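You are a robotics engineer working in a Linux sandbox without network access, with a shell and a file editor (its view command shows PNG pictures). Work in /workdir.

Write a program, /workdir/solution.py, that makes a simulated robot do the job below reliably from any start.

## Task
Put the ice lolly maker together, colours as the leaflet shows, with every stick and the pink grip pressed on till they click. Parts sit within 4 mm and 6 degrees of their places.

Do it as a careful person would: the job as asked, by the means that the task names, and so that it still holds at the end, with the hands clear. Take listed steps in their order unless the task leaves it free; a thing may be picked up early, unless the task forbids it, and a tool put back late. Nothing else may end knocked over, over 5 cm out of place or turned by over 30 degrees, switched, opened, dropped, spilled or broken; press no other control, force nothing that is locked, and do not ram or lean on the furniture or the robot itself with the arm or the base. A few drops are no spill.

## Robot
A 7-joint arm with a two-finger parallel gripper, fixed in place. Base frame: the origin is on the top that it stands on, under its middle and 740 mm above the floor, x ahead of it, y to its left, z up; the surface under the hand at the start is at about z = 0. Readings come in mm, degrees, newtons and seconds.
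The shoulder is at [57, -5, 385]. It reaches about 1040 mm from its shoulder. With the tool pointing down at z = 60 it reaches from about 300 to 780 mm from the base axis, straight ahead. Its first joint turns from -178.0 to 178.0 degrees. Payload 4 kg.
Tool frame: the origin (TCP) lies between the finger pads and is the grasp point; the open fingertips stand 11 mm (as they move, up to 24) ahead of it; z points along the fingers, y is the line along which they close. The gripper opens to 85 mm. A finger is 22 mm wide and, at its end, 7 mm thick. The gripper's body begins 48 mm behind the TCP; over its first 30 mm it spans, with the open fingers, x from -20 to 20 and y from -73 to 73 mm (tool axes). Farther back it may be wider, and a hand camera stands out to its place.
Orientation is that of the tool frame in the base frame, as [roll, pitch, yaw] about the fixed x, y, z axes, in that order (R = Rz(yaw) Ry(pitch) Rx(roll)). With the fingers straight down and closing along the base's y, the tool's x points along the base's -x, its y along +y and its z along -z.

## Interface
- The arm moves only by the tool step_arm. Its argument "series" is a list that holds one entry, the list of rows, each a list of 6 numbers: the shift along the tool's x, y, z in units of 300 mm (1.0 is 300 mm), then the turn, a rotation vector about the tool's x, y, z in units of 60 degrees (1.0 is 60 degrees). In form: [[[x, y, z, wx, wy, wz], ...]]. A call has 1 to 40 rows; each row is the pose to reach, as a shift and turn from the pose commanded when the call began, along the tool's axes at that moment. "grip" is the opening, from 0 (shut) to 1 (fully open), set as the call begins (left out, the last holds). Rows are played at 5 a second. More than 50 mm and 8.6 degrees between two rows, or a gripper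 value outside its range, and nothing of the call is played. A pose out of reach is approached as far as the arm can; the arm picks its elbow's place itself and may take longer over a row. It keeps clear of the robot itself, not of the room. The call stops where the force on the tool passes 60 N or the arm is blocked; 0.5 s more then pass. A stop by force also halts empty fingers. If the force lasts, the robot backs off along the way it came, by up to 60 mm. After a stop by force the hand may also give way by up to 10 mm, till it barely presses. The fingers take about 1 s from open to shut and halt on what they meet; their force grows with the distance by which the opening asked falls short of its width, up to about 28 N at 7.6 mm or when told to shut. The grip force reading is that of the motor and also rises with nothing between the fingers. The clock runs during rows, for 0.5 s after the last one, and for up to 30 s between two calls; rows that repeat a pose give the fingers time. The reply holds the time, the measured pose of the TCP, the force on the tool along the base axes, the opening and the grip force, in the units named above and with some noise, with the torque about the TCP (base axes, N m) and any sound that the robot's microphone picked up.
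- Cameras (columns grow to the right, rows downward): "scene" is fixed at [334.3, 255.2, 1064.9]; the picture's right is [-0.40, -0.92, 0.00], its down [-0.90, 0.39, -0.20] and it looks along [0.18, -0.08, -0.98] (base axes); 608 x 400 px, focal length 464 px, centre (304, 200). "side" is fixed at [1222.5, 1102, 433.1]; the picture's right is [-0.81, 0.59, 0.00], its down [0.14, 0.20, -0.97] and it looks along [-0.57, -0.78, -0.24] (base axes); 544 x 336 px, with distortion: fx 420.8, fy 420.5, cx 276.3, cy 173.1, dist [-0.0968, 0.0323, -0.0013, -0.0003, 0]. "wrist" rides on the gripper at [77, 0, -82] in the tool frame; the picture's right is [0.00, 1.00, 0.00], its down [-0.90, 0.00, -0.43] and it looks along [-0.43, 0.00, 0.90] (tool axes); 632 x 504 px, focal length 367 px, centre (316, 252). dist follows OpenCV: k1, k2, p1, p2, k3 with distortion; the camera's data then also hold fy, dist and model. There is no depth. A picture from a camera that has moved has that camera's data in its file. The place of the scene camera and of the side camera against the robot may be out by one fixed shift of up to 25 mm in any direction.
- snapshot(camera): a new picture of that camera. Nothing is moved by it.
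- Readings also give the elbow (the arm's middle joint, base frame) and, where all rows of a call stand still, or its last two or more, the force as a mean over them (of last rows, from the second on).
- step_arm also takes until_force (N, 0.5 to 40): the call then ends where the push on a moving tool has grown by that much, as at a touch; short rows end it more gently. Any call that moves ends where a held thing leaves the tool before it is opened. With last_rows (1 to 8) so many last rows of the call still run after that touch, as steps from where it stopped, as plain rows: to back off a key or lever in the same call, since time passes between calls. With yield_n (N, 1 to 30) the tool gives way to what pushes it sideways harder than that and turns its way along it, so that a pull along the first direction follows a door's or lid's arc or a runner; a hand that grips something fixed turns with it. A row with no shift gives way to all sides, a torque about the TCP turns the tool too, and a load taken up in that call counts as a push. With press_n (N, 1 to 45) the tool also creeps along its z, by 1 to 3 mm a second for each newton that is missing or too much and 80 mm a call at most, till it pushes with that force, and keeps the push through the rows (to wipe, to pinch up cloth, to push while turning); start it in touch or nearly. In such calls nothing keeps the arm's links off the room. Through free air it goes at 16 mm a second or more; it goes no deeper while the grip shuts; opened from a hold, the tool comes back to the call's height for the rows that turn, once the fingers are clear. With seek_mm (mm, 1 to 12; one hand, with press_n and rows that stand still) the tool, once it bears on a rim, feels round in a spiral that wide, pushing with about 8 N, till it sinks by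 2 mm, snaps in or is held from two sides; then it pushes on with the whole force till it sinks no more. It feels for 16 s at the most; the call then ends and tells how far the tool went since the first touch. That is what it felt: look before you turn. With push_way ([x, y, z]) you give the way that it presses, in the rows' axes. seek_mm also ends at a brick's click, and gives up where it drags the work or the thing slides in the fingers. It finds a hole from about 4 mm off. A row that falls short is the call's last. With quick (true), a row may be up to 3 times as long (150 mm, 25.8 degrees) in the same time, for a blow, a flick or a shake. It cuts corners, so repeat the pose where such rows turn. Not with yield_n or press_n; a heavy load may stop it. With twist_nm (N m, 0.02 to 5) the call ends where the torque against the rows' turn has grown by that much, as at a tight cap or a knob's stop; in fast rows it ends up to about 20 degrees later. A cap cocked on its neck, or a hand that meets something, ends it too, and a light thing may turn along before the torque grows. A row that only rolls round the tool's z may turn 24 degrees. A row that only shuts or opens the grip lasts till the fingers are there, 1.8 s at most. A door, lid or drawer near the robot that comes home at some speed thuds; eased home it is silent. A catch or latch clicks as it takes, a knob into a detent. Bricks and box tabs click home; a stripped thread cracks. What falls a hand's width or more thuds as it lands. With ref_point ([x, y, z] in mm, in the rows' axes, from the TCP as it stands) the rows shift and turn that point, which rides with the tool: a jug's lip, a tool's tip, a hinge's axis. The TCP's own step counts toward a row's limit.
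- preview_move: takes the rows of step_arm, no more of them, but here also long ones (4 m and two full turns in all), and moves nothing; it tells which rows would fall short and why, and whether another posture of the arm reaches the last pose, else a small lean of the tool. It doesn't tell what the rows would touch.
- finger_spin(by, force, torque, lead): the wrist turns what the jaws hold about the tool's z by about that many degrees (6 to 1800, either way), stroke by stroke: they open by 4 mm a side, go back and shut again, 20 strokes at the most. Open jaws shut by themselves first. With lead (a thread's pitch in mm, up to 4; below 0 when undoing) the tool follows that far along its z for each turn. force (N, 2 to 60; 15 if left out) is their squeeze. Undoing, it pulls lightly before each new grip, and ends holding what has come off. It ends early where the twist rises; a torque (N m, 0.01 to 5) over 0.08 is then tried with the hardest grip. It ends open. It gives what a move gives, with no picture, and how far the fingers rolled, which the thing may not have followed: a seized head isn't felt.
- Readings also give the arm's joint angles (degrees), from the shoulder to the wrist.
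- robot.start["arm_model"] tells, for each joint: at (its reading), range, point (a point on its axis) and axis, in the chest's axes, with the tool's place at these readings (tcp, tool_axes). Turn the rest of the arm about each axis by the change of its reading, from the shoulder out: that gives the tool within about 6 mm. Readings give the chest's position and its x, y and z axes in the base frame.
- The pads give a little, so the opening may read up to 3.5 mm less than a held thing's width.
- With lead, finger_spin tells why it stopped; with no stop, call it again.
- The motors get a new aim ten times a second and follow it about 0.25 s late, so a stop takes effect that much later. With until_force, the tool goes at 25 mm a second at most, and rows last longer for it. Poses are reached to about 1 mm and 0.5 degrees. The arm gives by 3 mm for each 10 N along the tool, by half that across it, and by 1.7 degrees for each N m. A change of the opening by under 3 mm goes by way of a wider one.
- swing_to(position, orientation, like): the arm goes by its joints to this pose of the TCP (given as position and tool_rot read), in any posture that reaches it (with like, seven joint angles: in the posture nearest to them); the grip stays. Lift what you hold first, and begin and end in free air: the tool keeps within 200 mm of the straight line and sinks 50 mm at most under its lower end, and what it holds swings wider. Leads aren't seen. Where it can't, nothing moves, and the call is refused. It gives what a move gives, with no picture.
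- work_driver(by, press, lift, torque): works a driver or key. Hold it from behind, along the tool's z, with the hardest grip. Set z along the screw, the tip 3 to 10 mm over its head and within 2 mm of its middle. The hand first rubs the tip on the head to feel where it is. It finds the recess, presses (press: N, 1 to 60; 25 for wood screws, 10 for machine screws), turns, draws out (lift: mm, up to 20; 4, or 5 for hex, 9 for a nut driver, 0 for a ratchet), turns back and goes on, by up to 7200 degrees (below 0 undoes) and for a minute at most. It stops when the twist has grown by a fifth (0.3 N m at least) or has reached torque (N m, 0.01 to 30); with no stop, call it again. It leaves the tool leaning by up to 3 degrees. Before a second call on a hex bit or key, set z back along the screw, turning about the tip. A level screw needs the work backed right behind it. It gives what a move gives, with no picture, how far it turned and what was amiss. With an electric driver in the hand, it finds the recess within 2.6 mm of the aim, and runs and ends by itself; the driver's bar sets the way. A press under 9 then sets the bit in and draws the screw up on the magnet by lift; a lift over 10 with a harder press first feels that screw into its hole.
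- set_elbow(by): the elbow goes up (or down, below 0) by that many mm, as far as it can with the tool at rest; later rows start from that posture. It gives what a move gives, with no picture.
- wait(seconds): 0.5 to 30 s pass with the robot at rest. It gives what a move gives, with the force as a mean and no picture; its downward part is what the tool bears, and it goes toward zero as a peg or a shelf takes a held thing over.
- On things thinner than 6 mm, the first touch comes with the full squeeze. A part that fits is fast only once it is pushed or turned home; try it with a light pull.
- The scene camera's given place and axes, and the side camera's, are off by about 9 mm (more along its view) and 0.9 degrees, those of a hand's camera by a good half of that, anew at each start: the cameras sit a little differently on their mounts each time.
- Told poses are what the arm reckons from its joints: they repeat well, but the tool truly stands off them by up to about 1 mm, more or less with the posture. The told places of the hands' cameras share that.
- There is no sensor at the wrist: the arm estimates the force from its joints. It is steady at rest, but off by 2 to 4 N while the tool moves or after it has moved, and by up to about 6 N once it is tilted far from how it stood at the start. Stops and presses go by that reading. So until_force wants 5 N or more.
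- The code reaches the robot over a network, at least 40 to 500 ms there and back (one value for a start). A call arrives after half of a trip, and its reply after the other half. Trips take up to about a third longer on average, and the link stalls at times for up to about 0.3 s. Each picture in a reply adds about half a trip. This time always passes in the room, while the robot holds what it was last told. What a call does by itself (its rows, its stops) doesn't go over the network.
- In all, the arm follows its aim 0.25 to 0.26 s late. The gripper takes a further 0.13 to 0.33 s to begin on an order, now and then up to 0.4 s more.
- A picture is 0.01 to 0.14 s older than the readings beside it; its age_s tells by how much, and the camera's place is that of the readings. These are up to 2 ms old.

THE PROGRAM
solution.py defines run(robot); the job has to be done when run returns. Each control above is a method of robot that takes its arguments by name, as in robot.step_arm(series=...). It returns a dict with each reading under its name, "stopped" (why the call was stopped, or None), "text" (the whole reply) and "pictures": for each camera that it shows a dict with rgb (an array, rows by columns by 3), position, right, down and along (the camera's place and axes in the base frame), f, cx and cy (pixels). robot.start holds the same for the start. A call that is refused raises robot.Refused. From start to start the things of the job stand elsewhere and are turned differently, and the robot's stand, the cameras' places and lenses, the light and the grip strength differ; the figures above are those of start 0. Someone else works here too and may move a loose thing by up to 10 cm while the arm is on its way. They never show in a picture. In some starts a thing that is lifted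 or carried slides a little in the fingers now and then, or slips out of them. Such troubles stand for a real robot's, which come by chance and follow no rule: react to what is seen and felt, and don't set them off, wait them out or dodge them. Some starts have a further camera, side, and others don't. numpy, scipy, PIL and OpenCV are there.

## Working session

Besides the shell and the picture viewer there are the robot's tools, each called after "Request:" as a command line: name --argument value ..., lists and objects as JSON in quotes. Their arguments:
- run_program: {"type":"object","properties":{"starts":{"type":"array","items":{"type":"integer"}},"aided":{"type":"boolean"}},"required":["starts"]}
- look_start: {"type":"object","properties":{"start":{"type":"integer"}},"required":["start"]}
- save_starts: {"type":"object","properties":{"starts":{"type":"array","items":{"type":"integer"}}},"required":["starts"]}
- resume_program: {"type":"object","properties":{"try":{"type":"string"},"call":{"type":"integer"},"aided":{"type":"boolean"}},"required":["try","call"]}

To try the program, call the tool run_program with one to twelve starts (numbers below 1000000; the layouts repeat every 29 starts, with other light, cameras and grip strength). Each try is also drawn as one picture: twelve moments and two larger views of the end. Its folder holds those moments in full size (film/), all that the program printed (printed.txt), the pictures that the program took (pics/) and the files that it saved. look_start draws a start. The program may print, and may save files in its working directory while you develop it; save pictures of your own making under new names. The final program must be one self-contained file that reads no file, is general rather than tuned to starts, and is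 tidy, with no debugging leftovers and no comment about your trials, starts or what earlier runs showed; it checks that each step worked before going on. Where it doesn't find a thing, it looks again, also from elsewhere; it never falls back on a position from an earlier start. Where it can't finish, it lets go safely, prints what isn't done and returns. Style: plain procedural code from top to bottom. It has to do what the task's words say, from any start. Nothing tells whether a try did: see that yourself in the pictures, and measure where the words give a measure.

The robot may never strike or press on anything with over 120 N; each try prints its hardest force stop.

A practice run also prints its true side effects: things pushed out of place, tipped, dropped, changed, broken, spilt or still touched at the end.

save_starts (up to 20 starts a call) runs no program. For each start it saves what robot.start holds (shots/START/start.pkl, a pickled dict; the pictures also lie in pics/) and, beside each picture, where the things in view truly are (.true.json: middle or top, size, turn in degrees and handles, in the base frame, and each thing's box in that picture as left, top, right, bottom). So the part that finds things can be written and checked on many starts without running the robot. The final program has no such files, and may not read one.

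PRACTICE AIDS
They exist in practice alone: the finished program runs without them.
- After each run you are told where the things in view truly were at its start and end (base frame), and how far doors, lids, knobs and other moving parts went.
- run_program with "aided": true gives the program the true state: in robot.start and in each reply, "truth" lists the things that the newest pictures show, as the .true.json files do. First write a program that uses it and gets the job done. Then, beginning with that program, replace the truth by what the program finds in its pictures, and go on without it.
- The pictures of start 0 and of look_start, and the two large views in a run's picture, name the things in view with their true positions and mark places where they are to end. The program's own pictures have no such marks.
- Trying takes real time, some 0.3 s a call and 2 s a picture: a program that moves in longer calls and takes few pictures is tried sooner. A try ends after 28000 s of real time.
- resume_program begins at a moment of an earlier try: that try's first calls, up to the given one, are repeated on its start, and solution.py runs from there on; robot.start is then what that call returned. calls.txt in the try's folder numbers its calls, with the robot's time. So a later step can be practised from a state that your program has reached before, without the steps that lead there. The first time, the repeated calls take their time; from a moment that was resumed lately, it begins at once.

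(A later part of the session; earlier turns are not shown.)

```bash
cd /workdir && cat src/p3_motion*
```

```text
# ---------------------------------------------------------------- the arm

SHOULDER = np.array([60.0, 0.0, 385.0])
UPPER_ARM, FOREARM, HAND = 420.8, 314.3, 309.5
JOINT_LOW = np.array([-175, -126, -175, 2, -175, -117, -175])
JOINT_HIGH = np.array([175, 126, 175, 145, 175, 117, 175])
JOINT_COMFORT = np.array([20, 15, 20, 8, 20, 15, 25])
WRIST_BEND = 16
SWIVELS = np.radians(np.arange(-80, 81, 20))
POINT_DOWN = about("x", 180)


def hand_pose(position, heading, lean=0):
    """The hand pointing down, its camera toward the heading and the fingers leaning that way."""
    return shifted(about("z", heading) @ about("y", np.negative(lean)) @ POINT_DOWN, position)


def ball_joint(turns):
    """Both sets of z-y-z angles of rotation matrices, with the last axis reversed as the arm has it."""
    first = np.arctan2(turns[..., 1, 2], turns[..., 0, 2])
    last = -np.arctan2(turns[..., 2, 1], -turns[..., 2, 0])
    bend = np.arccos(np.clip(turns[..., 2, 2], -1, 1))
    return np.stack([first, bend, last], -1), np.stack([first + np.pi, -bend, last + np.pi], -1)


def postures(poses):
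    """Joint angles for each pose, each swivel of the elbow and each of four branches; NaN beyond reach."""
    wrist = (poses[:, :3, 3] - HAND * poses[:, :3, 2] - SHOULDER)[:, None]
    span = norm(wrist, axis=-1, keepdims=True)
    out = wrist / span
    above = unit(UP - out[..., 2:] * out)
    side = np.cos(SWIVELS)[:, None] * above + np.sin(SWIVELS)[:, None] * np.cross(out, above)
    rise = np.arccos(np.clip((UPPER_ARM ** 2 + span ** 2 - FOREARM ** 2) / (2 * UPPER_ARM * span), -1, 1))
    upper = np.cos(rise) * out + np.sin(rise) * side
    fore = unit(wrist - UPPER_ARM * upper)
    hinge = np.cross(side, out)
    elbow = np.arccos(np.clip((upper * fore).sum(-1, keepdims=True), -1, 1))
    elbow[np.broadcast_to(span > UPPER_ARM + FOREARM - 4, elbow.shape)] = np.nan
    upper_axes = np.stack([np.cross(hinge, upper), hinge, upper], -1)
    fore_axes = np.stack([np.cross(hinge, fore), hinge, fore], -2)
    hand_axes = fore_axes @ (poses[:, None, :3, :3] * [-1, -1, 1])
    angles = np.stack([np.concatenate([shoulder, elbow, hand * [-1, 1, 1]], -1)
                       for shoulder in ball_joint(upper_axes) for hand in ball_joint(hand_axes)], 2)
    return (np.degrees(angles) + 180) % 360 - 180


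def strain(joints):
    """A cost for a straight wrist and for joints near their ends; infinite past them."""
    room = np.minimum(joints - JOINT_LOW, JOINT_HIGH - joints)
    cost = 6 * np.square(np.maximum(1 - room / JOINT_COMFORT, 0)).sum(-1)
    cost += 2 * np.maximum(1 - abs(joints[..., 5]) / (WRIST_BEND + 4), 0)
    return np.where((room > JOINT_COMFORT / 5).all(-1), cost, np.inf)


def choose_postures(paths, start=None):
    """For each path of poses, the joints along it in the easiest posture, and that posture's cost."""
    count, length = paths.shape[:2]
    every = postures(paths.reshape(-1, 4, 4)).reshape(count, length, len(SWIVELS), 4, 7)
    every = np.nan_to_num(every, nan=1e3)
    chain, jump = [every[:, 0]], 0
    for index in range(1, length):
        steps = abs(every[:, index, :, None] - chain[-1][:, :, :, None]).max(-1)
        chain.append(np.take_along_axis(every[:, index], steps.argmin(-1)[..., None], 2))
        jump = np.maximum(jump, steps.min(-1))
    chain = np.stack(chain, 3)
    cost = strain(chain).max(-1) + np.where(jump > 45, np.inf, np.maximum(jump - 20, 0) / 5)
    cost = cost + 1.5 * np.square(SWIVELS)[:, None] + abs(chain[..., 0, 2]) / 120 + 2 * (chain[..., 0, 5] < 0)
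    if start is not None:
        cost = cost + abs(chain[..., 0, :] - start).max(-1) / 120
    best = cost.reshape(count, -1).argmin(1)
    pick = np.arange(count), best // 4, best % 4
    return chain[pick], cost[pick]


def arm_chain(joints):
    """The places of the elbow and the wrist, and the tool's pose."""
    q = np.moveaxis(joints, -1, 0)
    upper = shifted(about("z", q[0]) @ about("y", q[1]), SHOULDER) @ frame((0, -11.75, 0)) @ about("z", -q[2])
    elbow = upper @ frame((0, 12.8, UPPER_ARM)) @ about("y", q[3])
    wrist = elbow @ about("z", -q[4]) @ frame((0, 0, FOREARM)) @ about("y", q[5])
    return elbow[..., :3, 3], wrist[..., :3, 3], wrist @ about("z", 180 - q[6]) @ frame((0, 0, HAND))


# ---------------------------------------------------------------- moving

class Trouble(Exception):
    """A step didn't go as planned."""


class Defeat(Exception):
    """The job can't be finished."""


def obstacles(cell, without=()):
    """The boxes of everything that is known, but for the things named."""
    boxes = list(ROBOT_FOOT)
    if "board" in cell:
        boxes += placed(cell["board"], BOARD + BENCH) + placed(cell["leaflet"], LEAFLET)
    else:
        boxes.append(block((-2000, 2000), (-2000, 2000), (-200, 0)))
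    for name, pose in cell["poses"].items():
        if name not in without:
            boxes += placed(pose, shape_of(name)["boxes"])
    return boxes


def note(cell, reply, aim):
    """Keeps the readings of a reply and the pose that the arm is now told to hold."""
    tool = frame(reply["position"])
    tool[:3, :3] = Rotation.from_euler("xyz", reply["tool_rot"], degrees=True).as_matrix()
    short = reply["stopped"] or "out of reach" in reply["text"]
    cell.update(tool=tool, aim=tool if short or aim is None else aim, joints=np.array(reply["joint angles"]),
                opening=reply["opening"], force=np.array(reply.get("mean force", reply["wrist_force"])))
    sounds = " ".join(line for line in reply["text"].splitlines() if line.startswith("heard"))
    cell["clicked"] |= "snap" in sounds or "click" in sounds
    cell["popped"] |= "pop" in sounds
    return not short


def move(cell, pose, step=45, rest=1, **options):
    """Moves the tool in a straight line; tells whether it got there without a stop."""
    change = twist(inv(cell["aim"]) @ pose)
    count = int(np.clip(np.ceil(max(norm(change[:3]) / step, norm(change[3:]) / 8)), 1, 40 - rest))
    shares = np.r_[np.arange(1, count + 1) / count, np.ones(rest)]
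    rows = np.outer(shares, change / [300, 300, 300, 60, 60, 60])
    return note(cell, cell["robot"].step_arm(series=[rows.tolist()], **options), pose)


def pause(cell):
    """Lets the fingers and what they may have dropped come to rest."""
    note(cell, cell["robot"].wait(seconds=1), cell["aim"])


def set_fingers(cell, opening):
    move(cell, cell["aim"], rest=0, grip=float(np.clip(opening / FULL_OPENING, 0, 1)))


def hand_and_load(cell):
    """The balls of the hand and of what it holds, in the tool frame."""
    balls = hand_balls(min(cell["opening"], FULL_OPENING))
    if cell["held"]:
        name, pose = cell["held"]
        skin = apply(pose, shape_of(name)["skin"])
        balls = np.vstack([balls, np.c_[skin, np.full(len(skin), skin_radius(name))]])
    return balls


def between(first, last, step):
    return np.linspace(first, last, 2 + int(abs(last - first).max() / step))


def tool_room(cell, tools, boxes):
    """The least clearance of the hand and its load at these poses."""
    balls = hand_and_load(cell)
    return clearance(apply(tools, balls[:, :3]), balls[:, 3], boxes).min()


def legs(cell, first, last):
    """The postures from one to another; with a load, only the wrist's own joint turns while the wrist is straight."""
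    def bent(joints, side):
        return np.r_[joints[:5], np.copysign(max(abs(joints[5]), WRIST_BEND), side), joints[6]]

    if not cell["held"] or abs(last - first).max() < 10:
        return [first, last]
    stops = [first, bent(first, first[5])]
    if first[5] * last[5] < 0:
        middle = first + (last - first) * first[5] / (first[5] - last[5])
        stops += [bent(middle, first[5]), bent(middle, last[5])]
    stops += [bent(last, last[5]), last]
    return [stop for stop, after in zip(stops, stops[1:]) if abs(after - stop).max() > 2] + [last]


def swing_room(cell, first, last, boxes):
    """The least clearance of the hand, its load and the arm as the joints turn evenly."""
    stops = legs(cell, first, last)
    elbow, wrist, tools = arm_chain(np.vstack([between(a, b, 2.5) for a, b in zip(stops, stops[1:])]))
    links = np.linspace(elbow, wrist, 5, axis=1)
    return min(tool_room(cell, tools, boxes), clearance(links, 55, boxes[len(ROBOT_FOOT) - 1:]).min())


def straying(cell, first, last):
    """How far a swing takes the TCP out of the zone from which a load would fall safely on the bench."""
    path = apply(inv(cell["board"]), arm_chain(between(first, last, 5))[2][:, :3, 3])
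    return np.maximum(CARRY_ZONE[0] - path, path - CARRY_ZONE[1]).max()


def is_direct(cell, first, last, boxes):
    """Whether a swing is so near a straight line that the robot has no cause to go another way, and both are clear."""
    tools = arm_chain(between(first, last, 2.5))[2]
    path, line = tools[:, :3, 3], (tools[-1] - tools[0])[:3, 3]
    shares = np.clip((path - path[0]) @ line / (line @ line + 1e-9), 0, 1)
    aside = norm(path - path[0] - np.outer(shares, line), axis=1).max()
    if aside > 80 or path[:, 2].min() < path[[0, -1], 2].min() - 20 or abs(last - first).max() > 120:
        return False
    steps = np.outer(np.linspace(0, 1, len(tools)), twist(inv(tools[0]) @ tools[-1]))
    straight = tools[0] @ frame(steps[:, :3], steps[:, 3:])
    return tool_room(cell, straight, boxes) > min(tool_room(cell, tools, boxes), 25) - 3


def swing(cell, pose, joints, boxes, splits=5):
    """Goes to the pose by the joints, in halves where that isn't direct or is refused."""
    if not splits or is_direct(cell, cell["joints"], joints, boxes):
        orientation = Rotation.from_matrix(pose[:3, :3]).as_euler("xyz", degrees=True)
        try:
            arrived = note(cell, cell["robot"].swing_to(position=pose[:3, 3].tolist(), like=joints.tolist(),
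                                                        orientation=orientation.tolist()), pose)
        except cell["robot"].Refused:
            arrived = None if splits else move(cell, pose)
        if arrived and norm(cell["tool"][:3, 3] - pose[:3, 3]) < 8:
            return
        if arrived is not None:
            cell["aim"] = cell["tool"]
            raise Trouble("the arm stopped on its way")
    middle = (cell["joints"] + joints) / 2
    swing(cell, arm_chain(middle)[2], middle, boxes, splits - 1)
    swing(cell, pose, joints, boxes, splits - 1)


def exits(cell, pose, joints, boxes):
    """Poses behind or above a pose that the hand can slide to, with their joints and how far off they count as."""
    found = [(pose, joints, 0)]
    room = min(tool_room(cell, pose, boxes) - 1, 4)
    slanting = unit(spot(about("z", np.arange(0, 360, 60)), (1, 0, 1)))
    for way, extra in [(-pose[:3, 2], 0), (UP, 1), (unit(UP - pose[:3, 2]), 2)] + [(way, 30) for way in slanting]:
        last = joints
        for distance in (40, 80, 120, 160):
            steps = np.array([shifted(pose, way * (distance - back)) for back in (30, 20, 10, 0)])
            options = np.nan_to_num(postures(steps[-1:]).reshape(-1, 7), nan=1e3)
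            cost = abs(options - last).max(1) + strain(options)
            if cost.min() > 35 or tool_room(cell, steps, boxes) < room:
                break
            last = options[cost.argmin()]
            found.append((steps[-1], last, distance + extra))
    return found


def detours(first, last):
    """Lists of postures to swing through: none, with the shoulder raised, and with the wrist turning in mid-air."""
    def raised(joints, by):
        return [joints - np.sign(joints[1]) * by * np.eye(7)[1]] if by else []

    lifts = [raised((first + last) / 2, by) for by in (0, 12, 24)]
    lifts += [raised(first, a) + raised(last, b) for a, b in ((12, 12), (25, 0), (0, 25), (25, 25), (50, 50))]
    arms = grid(np.arange(-150, 151, 30), (-15, 15, 30), [0], (70, 110))
    arms = arms[np.argsort(abs(arms - first[:4]).max(1) + abs(arms - last[:4]).max(1))]
    return lifts + [[np.r_[arm, first[4:]], np.r_[arm, last[4:]]] for arm in arms]


def find_route(cell, pose, joints, boxes):
    """Where to slide out to, which postures to swing through, and where to slide in from."""
    starts, ends = exits(cell, cell["aim"], cell["joints"], boxes), exits(cell, pose, joints, boxes)
    known = {}

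    def fits(first, last, margin, leeway):
        key = first.tobytes(), last.tobytes()
        if cell["held"] and straying(cell, first, last) > leeway:
            return False
        if key not in known:
            known[key] = swing_room(cell, first, last, boxes)
        return known[key] > margin

    demands = [(22, np.inf), (10, np.inf), (4, np.inf)]
    if cell["held"]:
        needed = max(straying(cell, end, end) for end in (cell["joints"], joints))
        demands = [(margin, max(needed + 20, leeway)) for leeway in (0, 100) for margin in (22, 10)] + demands
    for demand in demands:
        outs, ins = ([way for way in sorted(ways, key=lambda way: way[2]) if fits(way[1], way[1], *demand)]
                     for ways in (starts, ends))
        pairs = sorted(((a, b) for a in outs[:5] + outs[5::5] for b in ins[:5] + ins[5::5]),
                       key=lambda pair: pair[0][2] + pair[1][2])
        for vias in detours(cell["joints"], joints):
            if len(vias) < 2 or fits(*vias, *demand):
                for start, end in pairs:
                    stops = [start[1]] + vias + [end[1]]
                    if all(fits(a, b, *demand) for a, b in zip(stops, stops[1:])):
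                        return start, vias, end
    raise Trouble("no clear way for the arm")


def travel(cell, pose, joints):
    """Takes the hand to a pose through free air."""
    boxes = obstacles(cell)
    start, vias, end = find_route(cell, pose, joints, boxes)
    if start[2] and not move(cell, start[0], rest=0):
        raise Trouble("the hand stopped as it rose")
    stops = [cell["joints"]]
    for via in vias + [end[1]]:
        stops += legs(cell, stops[-1], via)[1:]
    for stop in stops[1:-1]:
        swing(cell, arm_chain(stop)[2], stop, boxes)
    swing(cell, end[0], end[1], boxes)
    if end[2] and not move(cell, pose, step=30):
        raise Trouble("the hand stopped as it came down")
```

```bash
cd /workdir && cat src/p4_look* src/p4b_find*
```

```text
# ---------------------------------------------------------------- looking round

def marks(patches, spacing):
    """Sample points of flat patches, each with a row of scores for the colour classes seen there."""
    points, scores = [], []
    random = np.random.default_rng(0)
    for pose, x, y, fitting, clashing in patches:
        count = int(np.ceil((x[1] - x[0]) * (y[1] - y[0]) / spacing ** 2))
        points.append(apply(pose, np.c_[random.uniform(*x, count), random.uniform(*y, count), np.zeros(count)]))
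        row = [(name in fitting) - (name in clashing) for name in LABELS]
        scores.append(np.tile(row, (count, 1)))
    return np.vstack(points), np.vstack(scores)


def board_marks(spacing):
    def level(z):
        return frame((0, 0, z))

    top = [((-415, 415), (-140, -110)), ((-125, 130), (25, 140)), ((305, 415), (-110, 140)), ((130, 305), (115, 140)),
           ((-135, -115), (-110, 20)), ((115, 135), (-110, 20))]
    round_it = [((-415, 415), (-175, -145)), ((-415, 415), (145, 165)), ((420, 450), (-140, 140)),
                ((-450, -420), (-140, 140))]
    return marks([(level(20), x, y, ["walnut"], NEUTRAL + ("oak",)) for x, y in top]
                 + [(level(0), x, y, ["oak"], ["walnut"]) for x, y in round_it]
                 + [(level(24), (-108, 108), (-115, 11), NEUTRAL + ("pale",), WOOD),
                    (level(50), (-250, -135), (-105, 125), NEUTRAL, WOOD),
                    (level(80), (140, 295), (-88, 108), NEUTRAL, WOOD),
                    (level(24), (-405, -280), (-70, 110), ["pale"], NEUTRAL)], spacing)


def rack_marks():
    """Points just inside and just outside the racks' rims."""
    points, scores = [], []
    row = np.array([name in NEUTRAL for name in LABELS], float)
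    for ring in SHAPES["racks"]["rims"]:
        for first, last in zip(ring, np.roll(ring, -1, 0)):
            line = np.linspace(first, last, 2 * int(norm(last - first) / 8) + 1)[1::2]
            for inward in (3, 8, -3, -8):
                points.append(line + inward * np.cross(UP, unit(last - first)))
                scores.append(np.tile(np.sign(inward) * row, (len(line), 1)))
    return np.vstack(points), np.vstack(scores)


def leaflet_marks():
    inside = [((-210, 210), (0, 25)), ((-210, -185), (25, 200)), ((185, 210), (25, 200))]
    outside = [((-235, -210), (0, 120)), ((210, 235), (0, 120)), ((-235, 235), (-25, 0))]
    return marks([(LEAFLET_FACE, x, y, NEUTRAL, WOOD) for x, y in inside]
                 + [(LEAFLET_FACE, x, y, WOOD, NEUTRAL) for x, y in outside], 11)


def best_match(views, samples, centre, xs, ys, headings):
    """The pose round the centre at which the samples fit the views best, and its mean score."""
    points, scores = samples
    offsets = grid(xs, ys, [0]) @ centre[:3, :3].T
    best = -np.inf, centre
    for heading in headings:
        pose = centre @ about("z", heading)
        places = (apply(pose, points) + offsets[:, None]).astype(np.float32)
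        total = sum(scores[np.arange(len(points)), labels_at(view, project(view, places)[0])].mean(1)
                    for view in views)
        if total.max() > best[0]:
            best = total.max(), shifted(pose, offsets[total.argmax()])
    return best[1], best[0]


def span(reach, step):
    return np.arange(-reach, reach + step / 2, step)


def white_balance(view, board):
    """The gains that make the stand white."""
    points = apply(board @ STAND_ON_BOARD, grid(span(80, 8), span(40, 8), [4]))
    pixels = project(view, points)[0]
    colours = np.stack([lookup(view["picture"]["rgb"][..., k], pixels) for k in range(3)], -1).astype(float)
    plain = (colours.min(1) > np.maximum(0.75 * colours.max(1), 40)) & (colours.max(1) < 250)
    if plain.sum() < 30:
        return np.ones(3)
    white = np.median(colours[plain] / colours[plain].mean(1, keepdims=True), 0)
    return np.array([0.985, 1.005, 1.01]) / white


def snapshot(cell):
    """A view from the hand camera, with the fingers marked in it."""
    picture = cell["robot"].snapshot(camera="wrist")["pictures"]["wrist"]
    return hand_view(cell, picture, cell["opening"])


def hand_view(cell, picture, opening):
    view = make_view(picture, cell["gains"], cell["mount_error"])
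    view.update(tool=view["told"] @ inv(cell["mount"]), opening=opening, poses=dict(cell["poses"]))
    cover_fingers(view, view["tool"], opening)
    return view


def scene_view(cell):
    picture = cell["robot"].snapshot(camera="scene")["pictures"]["scene"]
    return dict(make_view(picture, cell["scene_gains"], cell["scene_error"]), poses=dict(cell["poses"]))


def viewpoint(cell, point, distance, earlier=(), new_heading=False, things=None, slant=0, facing=0 * UP):
    """Poses and joints from which the hand camera sees the point well at a slant, and unlike the earlier views."""
    choices = grid(np.arange(0, 360, 15), (-20, -5, 10, 25, 40, 55), (distance, distance + 50, distance + 100))
    poses = hand_pose((0, 0, 0), choices[:, 0], choices[:, 1])
    cameras = poses @ cell["mount"]
    sight = cameras[:, :3, :3] @ unit(np.array([0, -0.14, 1]))
    poses = shifted(poses, point - sight * choices[:, 2:] - cameras[:, :3, 3])
    joints, cost = choose_postures(poses[:, None], cell["joints"])
    cost += (choices[:, 2] - distance) / 40 + 12 * sight @ facing
    cost += (18 if slant else 6) * (1 - np.cos(np.arccos(-sight[:, 2]) - np.radians(slant)))
    for view in earlier:
        angle = np.degrees(np.arccos(np.clip(sight @ unit(point - view["camera"][:3, 3]), -1, 1)))
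        cost += np.maximum(35 - angle, 0) / 7
        if new_heading:
            cost += 2.5 * np.maximum(poses[:, :3, 1] @ view["tool"][:3, 1] + 0.3, 0)
    balls, boxes = hand_and_load(cell), obstacles(cell)
    cost[clearance(apply(poses, balls[:, :3]), balls[:, 3], boxes) < 32] = np.inf
    cost[poses[:, 2, 3] < cell["lowest_look"]] = np.inf
    if things is not None:
        blockers = obstacles(cell, things[0])
        for index in np.argsort(cost)[:60]:
            eye = (poses[index] @ cell["mount"])[:3, 3]
            cost[index] += 12 * hidden(things[1], eye, blockers).mean() - 12
    order = [index for index in np.argsort(cost)[:4] if np.isfinite(cost[index])]
    return [(poses[index], joints[index, 0]) for index in order]


def look(cell, point, distance, earlier=(), **options):
    """Goes to where the point can be seen and takes a picture."""
    for pose, joints in viewpoint(cell, point, distance, earlier, **options):
        try:
            travel(cell, pose, joints)
        except Trouble:
            continue
        return snapshot(cell)
    raise Trouble("no place to look from")


def calibrate(cell, views, reaches):
    """Fits the board's pose and the hand camera's mounting error to the racks; gives the share of edges that fit."""
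    spread = np.array([50, 50, 0.5, 0.02, 0.02, 10, 5, 5, 5, 0.6, 0.6, 0.6])
    neutral = [LABEL[name] for name in NEUTRAL]
    blockers = placed(cell["board"] @ STAND_ON_BOARD, SHAPES["stand"]["boxes"])
    for name, pose in cell["poses"].items():
        blockers += placed(pose, shape_of(name)["boxes"])
    for reach in reaches:
        rows, errors = [], []
        for view in views:
            view["camera"] = view["told"] @ cell["mount_error"]
            points, error, slopes = edge_errors(view, SHAPES["racks"], cell["board"], blockers, neutral, reach)
            rows.append(np.c_[twist_rows(points, slopes, cell["board"]), -twist_rows(points, slopes, view["camera"])])
            errors.append(error)
        rows, errors = np.vstack(rows), np.concatenate(errors)
        drift = np.r_[0, 0, cell["board"][2, 3], twist(inv(level_pose(cell["board"])) @ cell["board"])[3:5], 0,
                      twist(cell["mount_error"])]
        step = robust_step(rows, errors, max(0.5, reach / 4), drift, spread)
        cell["board"] = cell["board"] @ frame(step[:3], step[3:6])
        cell["mount_error"] = cell["mount_error"] @ frame(step[6:9], step[9:])
    for view in views:
        view["camera"] = view["told"] @ cell["mount_error"]
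    errors = np.concatenate([colour_border(view, *outline(view, SHAPES["racks"], cell["board"], blockers)[1:3],
                                           neutral, 1) for view in views])
    return np.isfinite(errors).sum() / max(len(errors), 100)


def place_board(cell, views):
    """Refines the board's pose, and matches it afresh where that doesn't fit."""
    if calibrate(cell, views, (10, 7, 5, 3)) < 0.55 or len(views) == 1:
        cell["mount_error"] = np.eye(4)
        for view in views:
            view["camera"] = view["told"]
        board = shifted(level_pose(cell["board"]), -cell["board"][2, 3] * UP)
        cell["board"], _ = best_match(views, rack_marks(), board, span(68, 4), span(68, 4), span(3, 1.5))
        calibrate(cell, views, (14, 10, 7, 5, 3))


def level_pose(pose):
    """The upright pose with the same position and heading."""
    return frame(pose[:3, 3], (0, 0, np.degrees(np.arctan2(pose[1, 0], pose[0, 0]))))


def board_in_scene(picture):
    """The board's pose as the scene camera has it, how well it fits, and that camera's gains."""
    view = make_view(picture)
    middle = unproject(view, view["centre"][None], 0)[0]
    board, _ = best_match([view], board_marks(36), frame(middle), span(450, 22.5), span(450, 22.5), range(0, 360, 6))
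    gains = white_balance(view, board)
    board, score = best_match([make_view(picture, gains)], board_marks(12), board, span(24, 4), span(24, 4), span(6, 1))
    return board, score, gains


def find_leaflet(cell, views):
    samples = leaflet_marks()
    rough, _ = best_match(views, samples, cell["board"] @ frame((-30, 290, 0)), span(220, 20), span(80, 10), span(20, 5))
    cell["leaflet"], _ = best_match(views, samples, rough, span(16, 4), span(10, 2.5), span(4, 1))


def survey(cell):
    """Finds the board, the stand and the leaflet, and calibrates the cameras on them; gives the views taken."""
    picture = cell["robot"].start["pictures"]["scene"]
    board, score, gains = board_in_scene(picture)
    for turn in (-40, 80):
        if score > 0.4:
            break
        aside = np.array([cell["joints"][0] + turn, 0, 0, 95, 0, 80, cell["joints"][6]])
        travel(cell, arm_chain(aside)[2], aside)
        again = cell["robot"].snapshot(camera="scene")["pictures"]["scene"]
        board, score, gains, picture = max([(board, score, gains, picture), (*board_in_scene(again), again)],
                                           key=lambda found: found[1])
    if score < 0.2:
        raise Trouble("the drying board isn't in sight")
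    cell.update(board=board, scene_gains=gains)
    find_leaflet(cell, [make_view(picture, gains)])
    cell["poses"][STAND] = board @ STAND_ON_BOARD

    first = look(cell, spot(board, (0, -20, 50)), 370)
    cell["board"], _ = best_match([first], board_marks(10), board, span(60, 4), span(60, 4), span(4, 1))
    cell["gains"] = white_balance(first, cell["board"])
    cell["poses"].clear()
    views = [hand_view(cell, first["picture"], first["opening"])]
    place_board(cell, views)
    cell["leaflet"] = cell["board"] @ inv(board) @ cell["leaflet"]
    for x, y, fresh in ((-250, 10, True), (-220, 10, False), (0, 50, False), (250, 10, True), (310, 0, False)):
        point = spot(cell["board"], (x, y, 50))
        views.append(look(cell, point, 310, views[:1] if x == 0 else views[-1:], new_heading=not fresh))
        place_board(cell, views)
    if calibrate(cell, views, (4, 3, 2, 2, 2)) < 0.45:
        raise Trouble("the hand camera's pictures don't fit the racks")
    cell["scene_error"] = inv(told_camera(picture)) @ cell["board"] @ inv(board) @ told_camera(picture)
    cell["overview"] = views + [make_view(picture, gains, cell["scene_error"])]
    find_leaflet(cell, cell["overview"])
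    cell["poses"][STAND] = fit_pose(views, STAND, cell["board"] @ STAND_ON_BOARD, [], (2, 2, 2),
                                            (1, 1, 0.1, 0.03, 0.03, 0.5))
    cell["lowest_look"] = 0
    return views


def plan_in(cell, view):
    """The deck's holes by their colours as the leaflet shows them from above, or None if the view leaves a doubt."""
    spots = [(np.eye(4), (x - 10, x + 10), (y - 4.5, y + 4.5), COLOURS, NEUTRAL + ("pale",))
             for x, y in FROM_ABOVE_SCALE * DECK_HOLES]
    middle = [(np.eye(4), x, (-11, 11), ["pale"], COLOURS + NEUTRAL) for x in ((-52, -24), (24, 52))]
    middle.append((np.eye(4), (-17, 17), (-3, 3), ["pink"], COLOURS + NEUTRAL))
    picture, score = best_match([view], marks(spots + middle, 2), cell["leaflet"] @ FROM_ABOVE,
                                span(40, 2), span(30, 2), span(4, 2))
    plan = {}
    for hole, patch in zip(DECK_HOLES, spots):
        labels = labels_at(view, project(view, apply(picture, marks([patch], 1)[0]))[0])
        plan.update({colour: hole for colour in COLOURS if np.mean(labels == LABEL[colour]) > 0.5})
    return plan if len(plan) == len(COLOURS) and score > 0.5 else None


def read_leaflet(cell):
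    """Looks at the leaflet until it has read which colour goes where; gives the views taken."""
    views = []
    for distance, slant in ((280, 50), (240, 35), (330, 60), (220, 50), (300, 20)):
        picture = cell["leaflet"] @ FROM_ABOVE
        things = [], apply(picture, np.c_[FROM_ABOVE_SCALE * DECK_HOLES, np.full(len(DECK_HOLES), 12)])
        views.append(look(cell, picture[:3, 3], distance, views, things=things, slant=slant, facing=picture[:3, 2]))
        cell["plan"] = plan_in(cell, views[-1])
        if cell["plan"]:
            return views
        find_leaflet(cell, cell["overview"] + views)
    raise Defeat("the leaflet can't be read")


def new_cell(robot):
    """All that the program knows; the rest is added as it is seen."""
    cell = dict(robot=robot, poses={}, views={}, last_seen={}, sought=set(), tried=[], seated={STAND}, held=None,
                clicked=False, popped=False, lowest_look=215, gains=np.ones(3), mount_error=np.eye(4))
    note(cell, robot.start, None)
    cell["mount"] = inv(cell["tool"]) @ told_camera(robot.start["pictures"]["wrist"])
    return cell


# ---------------------------------------------------------------- recognising parts

def attitudes(name):
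    """Orientations that cover the ways in which a part may stand or lie."""
    if kind_of(name) == "deck":
        return about("z", np.arange(0, 180, 5))
    found = [about("z", np.arange(0, 180, 12))]
    for lean in (25, 50, 70, 88, 103, 118, 135, 158, 180):
        headings = np.linspace(0, 360, 1 + int(24 * np.sin(np.radians(lean))), endpoint=False)
        found += [about("z", headings) @ about("x", lean) @ about("z", roll) for roll in range(0, 180, 30)]
    return np.concatenate(found)


def rack_slots(cell, name):
    if kind_of(name) == "stick":
        return [cell["board"] @ frame((*hole, 80)) for hole in STICK_HOLES + STICK_RACK]
    if kind_of(name) == "mould":
        return [cell["board"] @ frame((*hole, BOARD_TOP), (0, 0, 90)) for hole in MOULD_HOLES + MOULD_RACK]
    return []


def place_of(cell, name):
    """The pose that a part has once it is seated on what carries it."""
    hole = cell["plan"].get(colour_of(name), (0, 0))
    return cell["poses"][carrier_of(name)] @ frame((*hole, SEAT_HEIGHT[kind_of(name)]))


def slots(cell, name):
    """The poses that a part has in its rack and in the lolly maker."""
    return rack_slots(cell, name) + ([place_of(cell, name)] if carrier_of(name) in cell["seated"] else [])


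def furniture_depths(cell, view):
    """The depth of the fixed things at every fourth pixel."""
    if "depths" not in view:
        rows, columns = (np.arange(0, size + 2, 4) for size in view["labels"].shape)
        rays = rays_of(view, grid(rows, columns)[:, ::-1])
        view["depths"] = first_hit(view["camera"][:3, 3], rays, obstacles(cell, PARTS)).reshape(len(rows), -1)
    return view["depths"]


def evidence(cell, views, name, points, blur):
    """How much the views speak for each point lying within the part; blur is in mm."""
    worth = np.zeros(len(LABELS), np.float32)
    worth[[LABEL[colour] for colour in WOOD + NEUTRAL]] = -1.5
    worth[LABEL["other"]] = -0.5
    worth[LABEL[colour_of(name)]] = 1
    total = np.zeros(len(points), np.float32)
    for view in views:
        pixels, depth = project(view, points)
        sigma = np.clip(blur * view["focal"] / np.median(depth), 0.5, 30)
        in_sight = (depth > 20) & (depth < lookup(furniture_depths(cell, view), pixels / 4) + 3)
        total += in_sight * lookup(cv2.GaussianBlur(worth[view["labels"]], (0, 0), sigma), pixels)
    return total


def spaced(points, scores, distance, count):
    """The indices of the best points that keep this distance from each other."""
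    picks, scores = [], np.array(scores, float)
    while len(picks) < count and np.isfinite(scores).any():
        picks.append(int(scores.argmax()))
        scores[norm(points - points[picks[-1]], axis=1) < distance] = -np.inf
    return picks


def sightings(cell, views, name, count=7):
    """The places where the views show most of a part's colour, the likeliest first."""
    points = [np.zeros((0, 3))]
    for view in views:
        pixels = 4 * np.argwhere(view["labels"][::4, ::4] == LABEL[colour_of(name)])[:, ::-1]
        pixels = pixels[::1 + len(pixels) // 1500]
        points += [unproject(view, pixels, z) for z in range(8, 140, 8)]
    points = np.vstack(points)
    local = apply(inv(cell["board"]), points)
    on_bench = (abs(local[:, 0]) < 800) & (local[:, 1] > BENCH_Y[0]) & (local[:, 1] < BENCH_Y[1] + 90)
    points = points[on_bench]
    points = points[clearance(points[:, None], 0, obstacles(cell, PARTS), 5) > 2]
    if not len(points):
        return points
    size = np.ptp(shape_of(name)["skin"], axis=0).max()
    scores = evidence(cell, views, name, points, size / 20) - points[:, 2] / 1000
    return points[spaced(points, np.where(scores > 0, scores, -np.inf), size / 2, count)]


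def guesses(cell, views, name, place, count=5):
    """The poses near a place in which the part's surface keeps best within its colour in all views."""
    shape = shape_of(name)
    skin = shape["skin"] - shape["core"]
    radius = norm(skin, axis=1).max()
    voxel, half = radius / 18, 36
    points = place + grid(*[np.arange(-half, half + 1)] * 3) * voxel
    volume = evidence(cell, views, name, points, 2.5)
    likely = np.flatnonzero(volume > -0.5)
    volume[likely[clearance(points[likely, None], 0, obstacles(cell, PARTS), 1) < -voxel / 2]] = -2
    strides = np.array([(2 * half + 1) ** 2, 2 * half + 1, 1])

    def indices(offsets):
        return np.rint(offsets / voxel).astype(np.int32) @ strides

    def rate(poses):
        offsets = np.clip(apply(poses, skin) - place, -half * voxel, half * voxel)
        return volume[len(volume) // 2 + indices(offsets)].mean(-1)

    cores = grid(*[span(16, 2)] * 3) * voxel
    cores = cores[np.argsort(norm(cores, axis=1) / radius - volume[len(volume) // 2 + indices(cores)])[:300]]
    turns = attitudes(name)
    scores = volume[len(volume) // 2 + indices(cores)[:, None, None] + indices(apply(turns, skin))].mean(-1)
    poses = shifted(turns, place + cores[scores.argmax(0)])
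    poses = poses[spaced(feature(poses), scores.max(0), 0.45 * radius, 4 * count)]
    random = np.random.default_rng(0)
    for size in (1, 0.7, 0.5, 0.35, 0.25):
        nudges = random.normal(size=(120, 6)) * size * np.repeat([voxel * 1.3, 3 if radius > 100 else 9], 3)
        nudges[0] = 0
        trials = poses[:, None] @ frame(nudges[:, :3], nudges[:, 3:])
        poses = trials[np.arange(len(poses)), rate(trials).argmax(1)]
    return poses[spaced(feature(poses), rate(poses), 0.3 * radius, count)] @ frame(np.negative(shape["core"]))


def feature(poses):
    """Coordinates in which like poses lie close together, also if they are half a turn apart."""
    across = (poses[:, :3, 0, None] * poses[:, None, :3, 0]).reshape(-1, 9)
    return np.c_[poses[:, :3, 3], 50 * poses[:, :3, 2], 30 * across]


def floor_under(cell, point):
    x, y, _ = spot(inv(cell["board"]), point)
    return cell["board"][2, 3] + (BOARD_TOP if abs(x) < BOARD[0][1][0] and abs(y) < BOARD[0][1][1] else 0)


def lengths_of(views, name, pose, blockers):
    return np.array([agreement(view, name, pose, blockers) for view in views])


def in_slots(cell, views, name):
    """Fitted poses in the slots that show the part's colour, each with the trust that it deserves."""
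    poses, skin = np.array(slots(cell, name)).reshape(-1, 4, 4), shape_of(name)["skin"]
    tops = apply(poses, skin[skin[:, 2] >= np.median(skin[:, 2])])
    for pose, top in zip(poses, tops):
        if evidence(cell, views, name, top, 0).mean() > 0.3:
            yield fit_pose(views, name, pose, obstacles(cell, PARTS), (4, 3, 2), (1.5, 1.5, 0.7, 1, 1, 2)), 1.2


def near_place(cell, views, name, place):
    """Fitted poses near a place, each with the trust that it deserves."""
    shape, blockers, reaches = shape_of(name), obstacles(cell, PARTS), (11, 9, 7, 6, 5, 4, 3)
    for guess in guesses(cell, views, name, place):
        pose = fit_pose(views, name, guess, blockers, reaches)
        resting = -5 < clearance(apply(pose, shape["skin"]), 0, obstacles(cell, [name])) < 7
        yield pose, (1.0 if kind_of(name) == "stick" else 0.9) * (1.0 if resting else 0.6)
        if kind_of(name) != "stick":
            upright = level_pose(pose @ frame(shape["core"])) @ frame(np.negative(shape["core"]))
            upright[2, 3] = floor_under(cell, upright[:3, 3])
            yield fit_pose(views, name, upright, blockers, reaches, (20, 20, 0.7, 0.3, 0.3, 25)), 1.1


def recognise(cell, views, name, loose=True):
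    """The pose that the views bear out best, or None."""
    for view in views:
        furniture_depths(cell, view)
    views = [without_twin(view, name) for view in views]
    blockers = obstacles(cell, PARTS)
    searches = [in_slots(cell, views, name)]
    if loose:
        searches += [near_place(cell, views, name, place) for place in sightings(cell, views, name)]
    best = (70 if loose else 200), None
    for search in searches:
        for pose, trust in search:
            good, bad = lengths_of(views, name, pose, blockers).sum(0)
            if trust * good - 1.5 * bad > best[0] and good > 2 * bad:
                best = trust * good - 1.5 * bad, pose
        if best[0] > 280:
            break
    return best[1]
```

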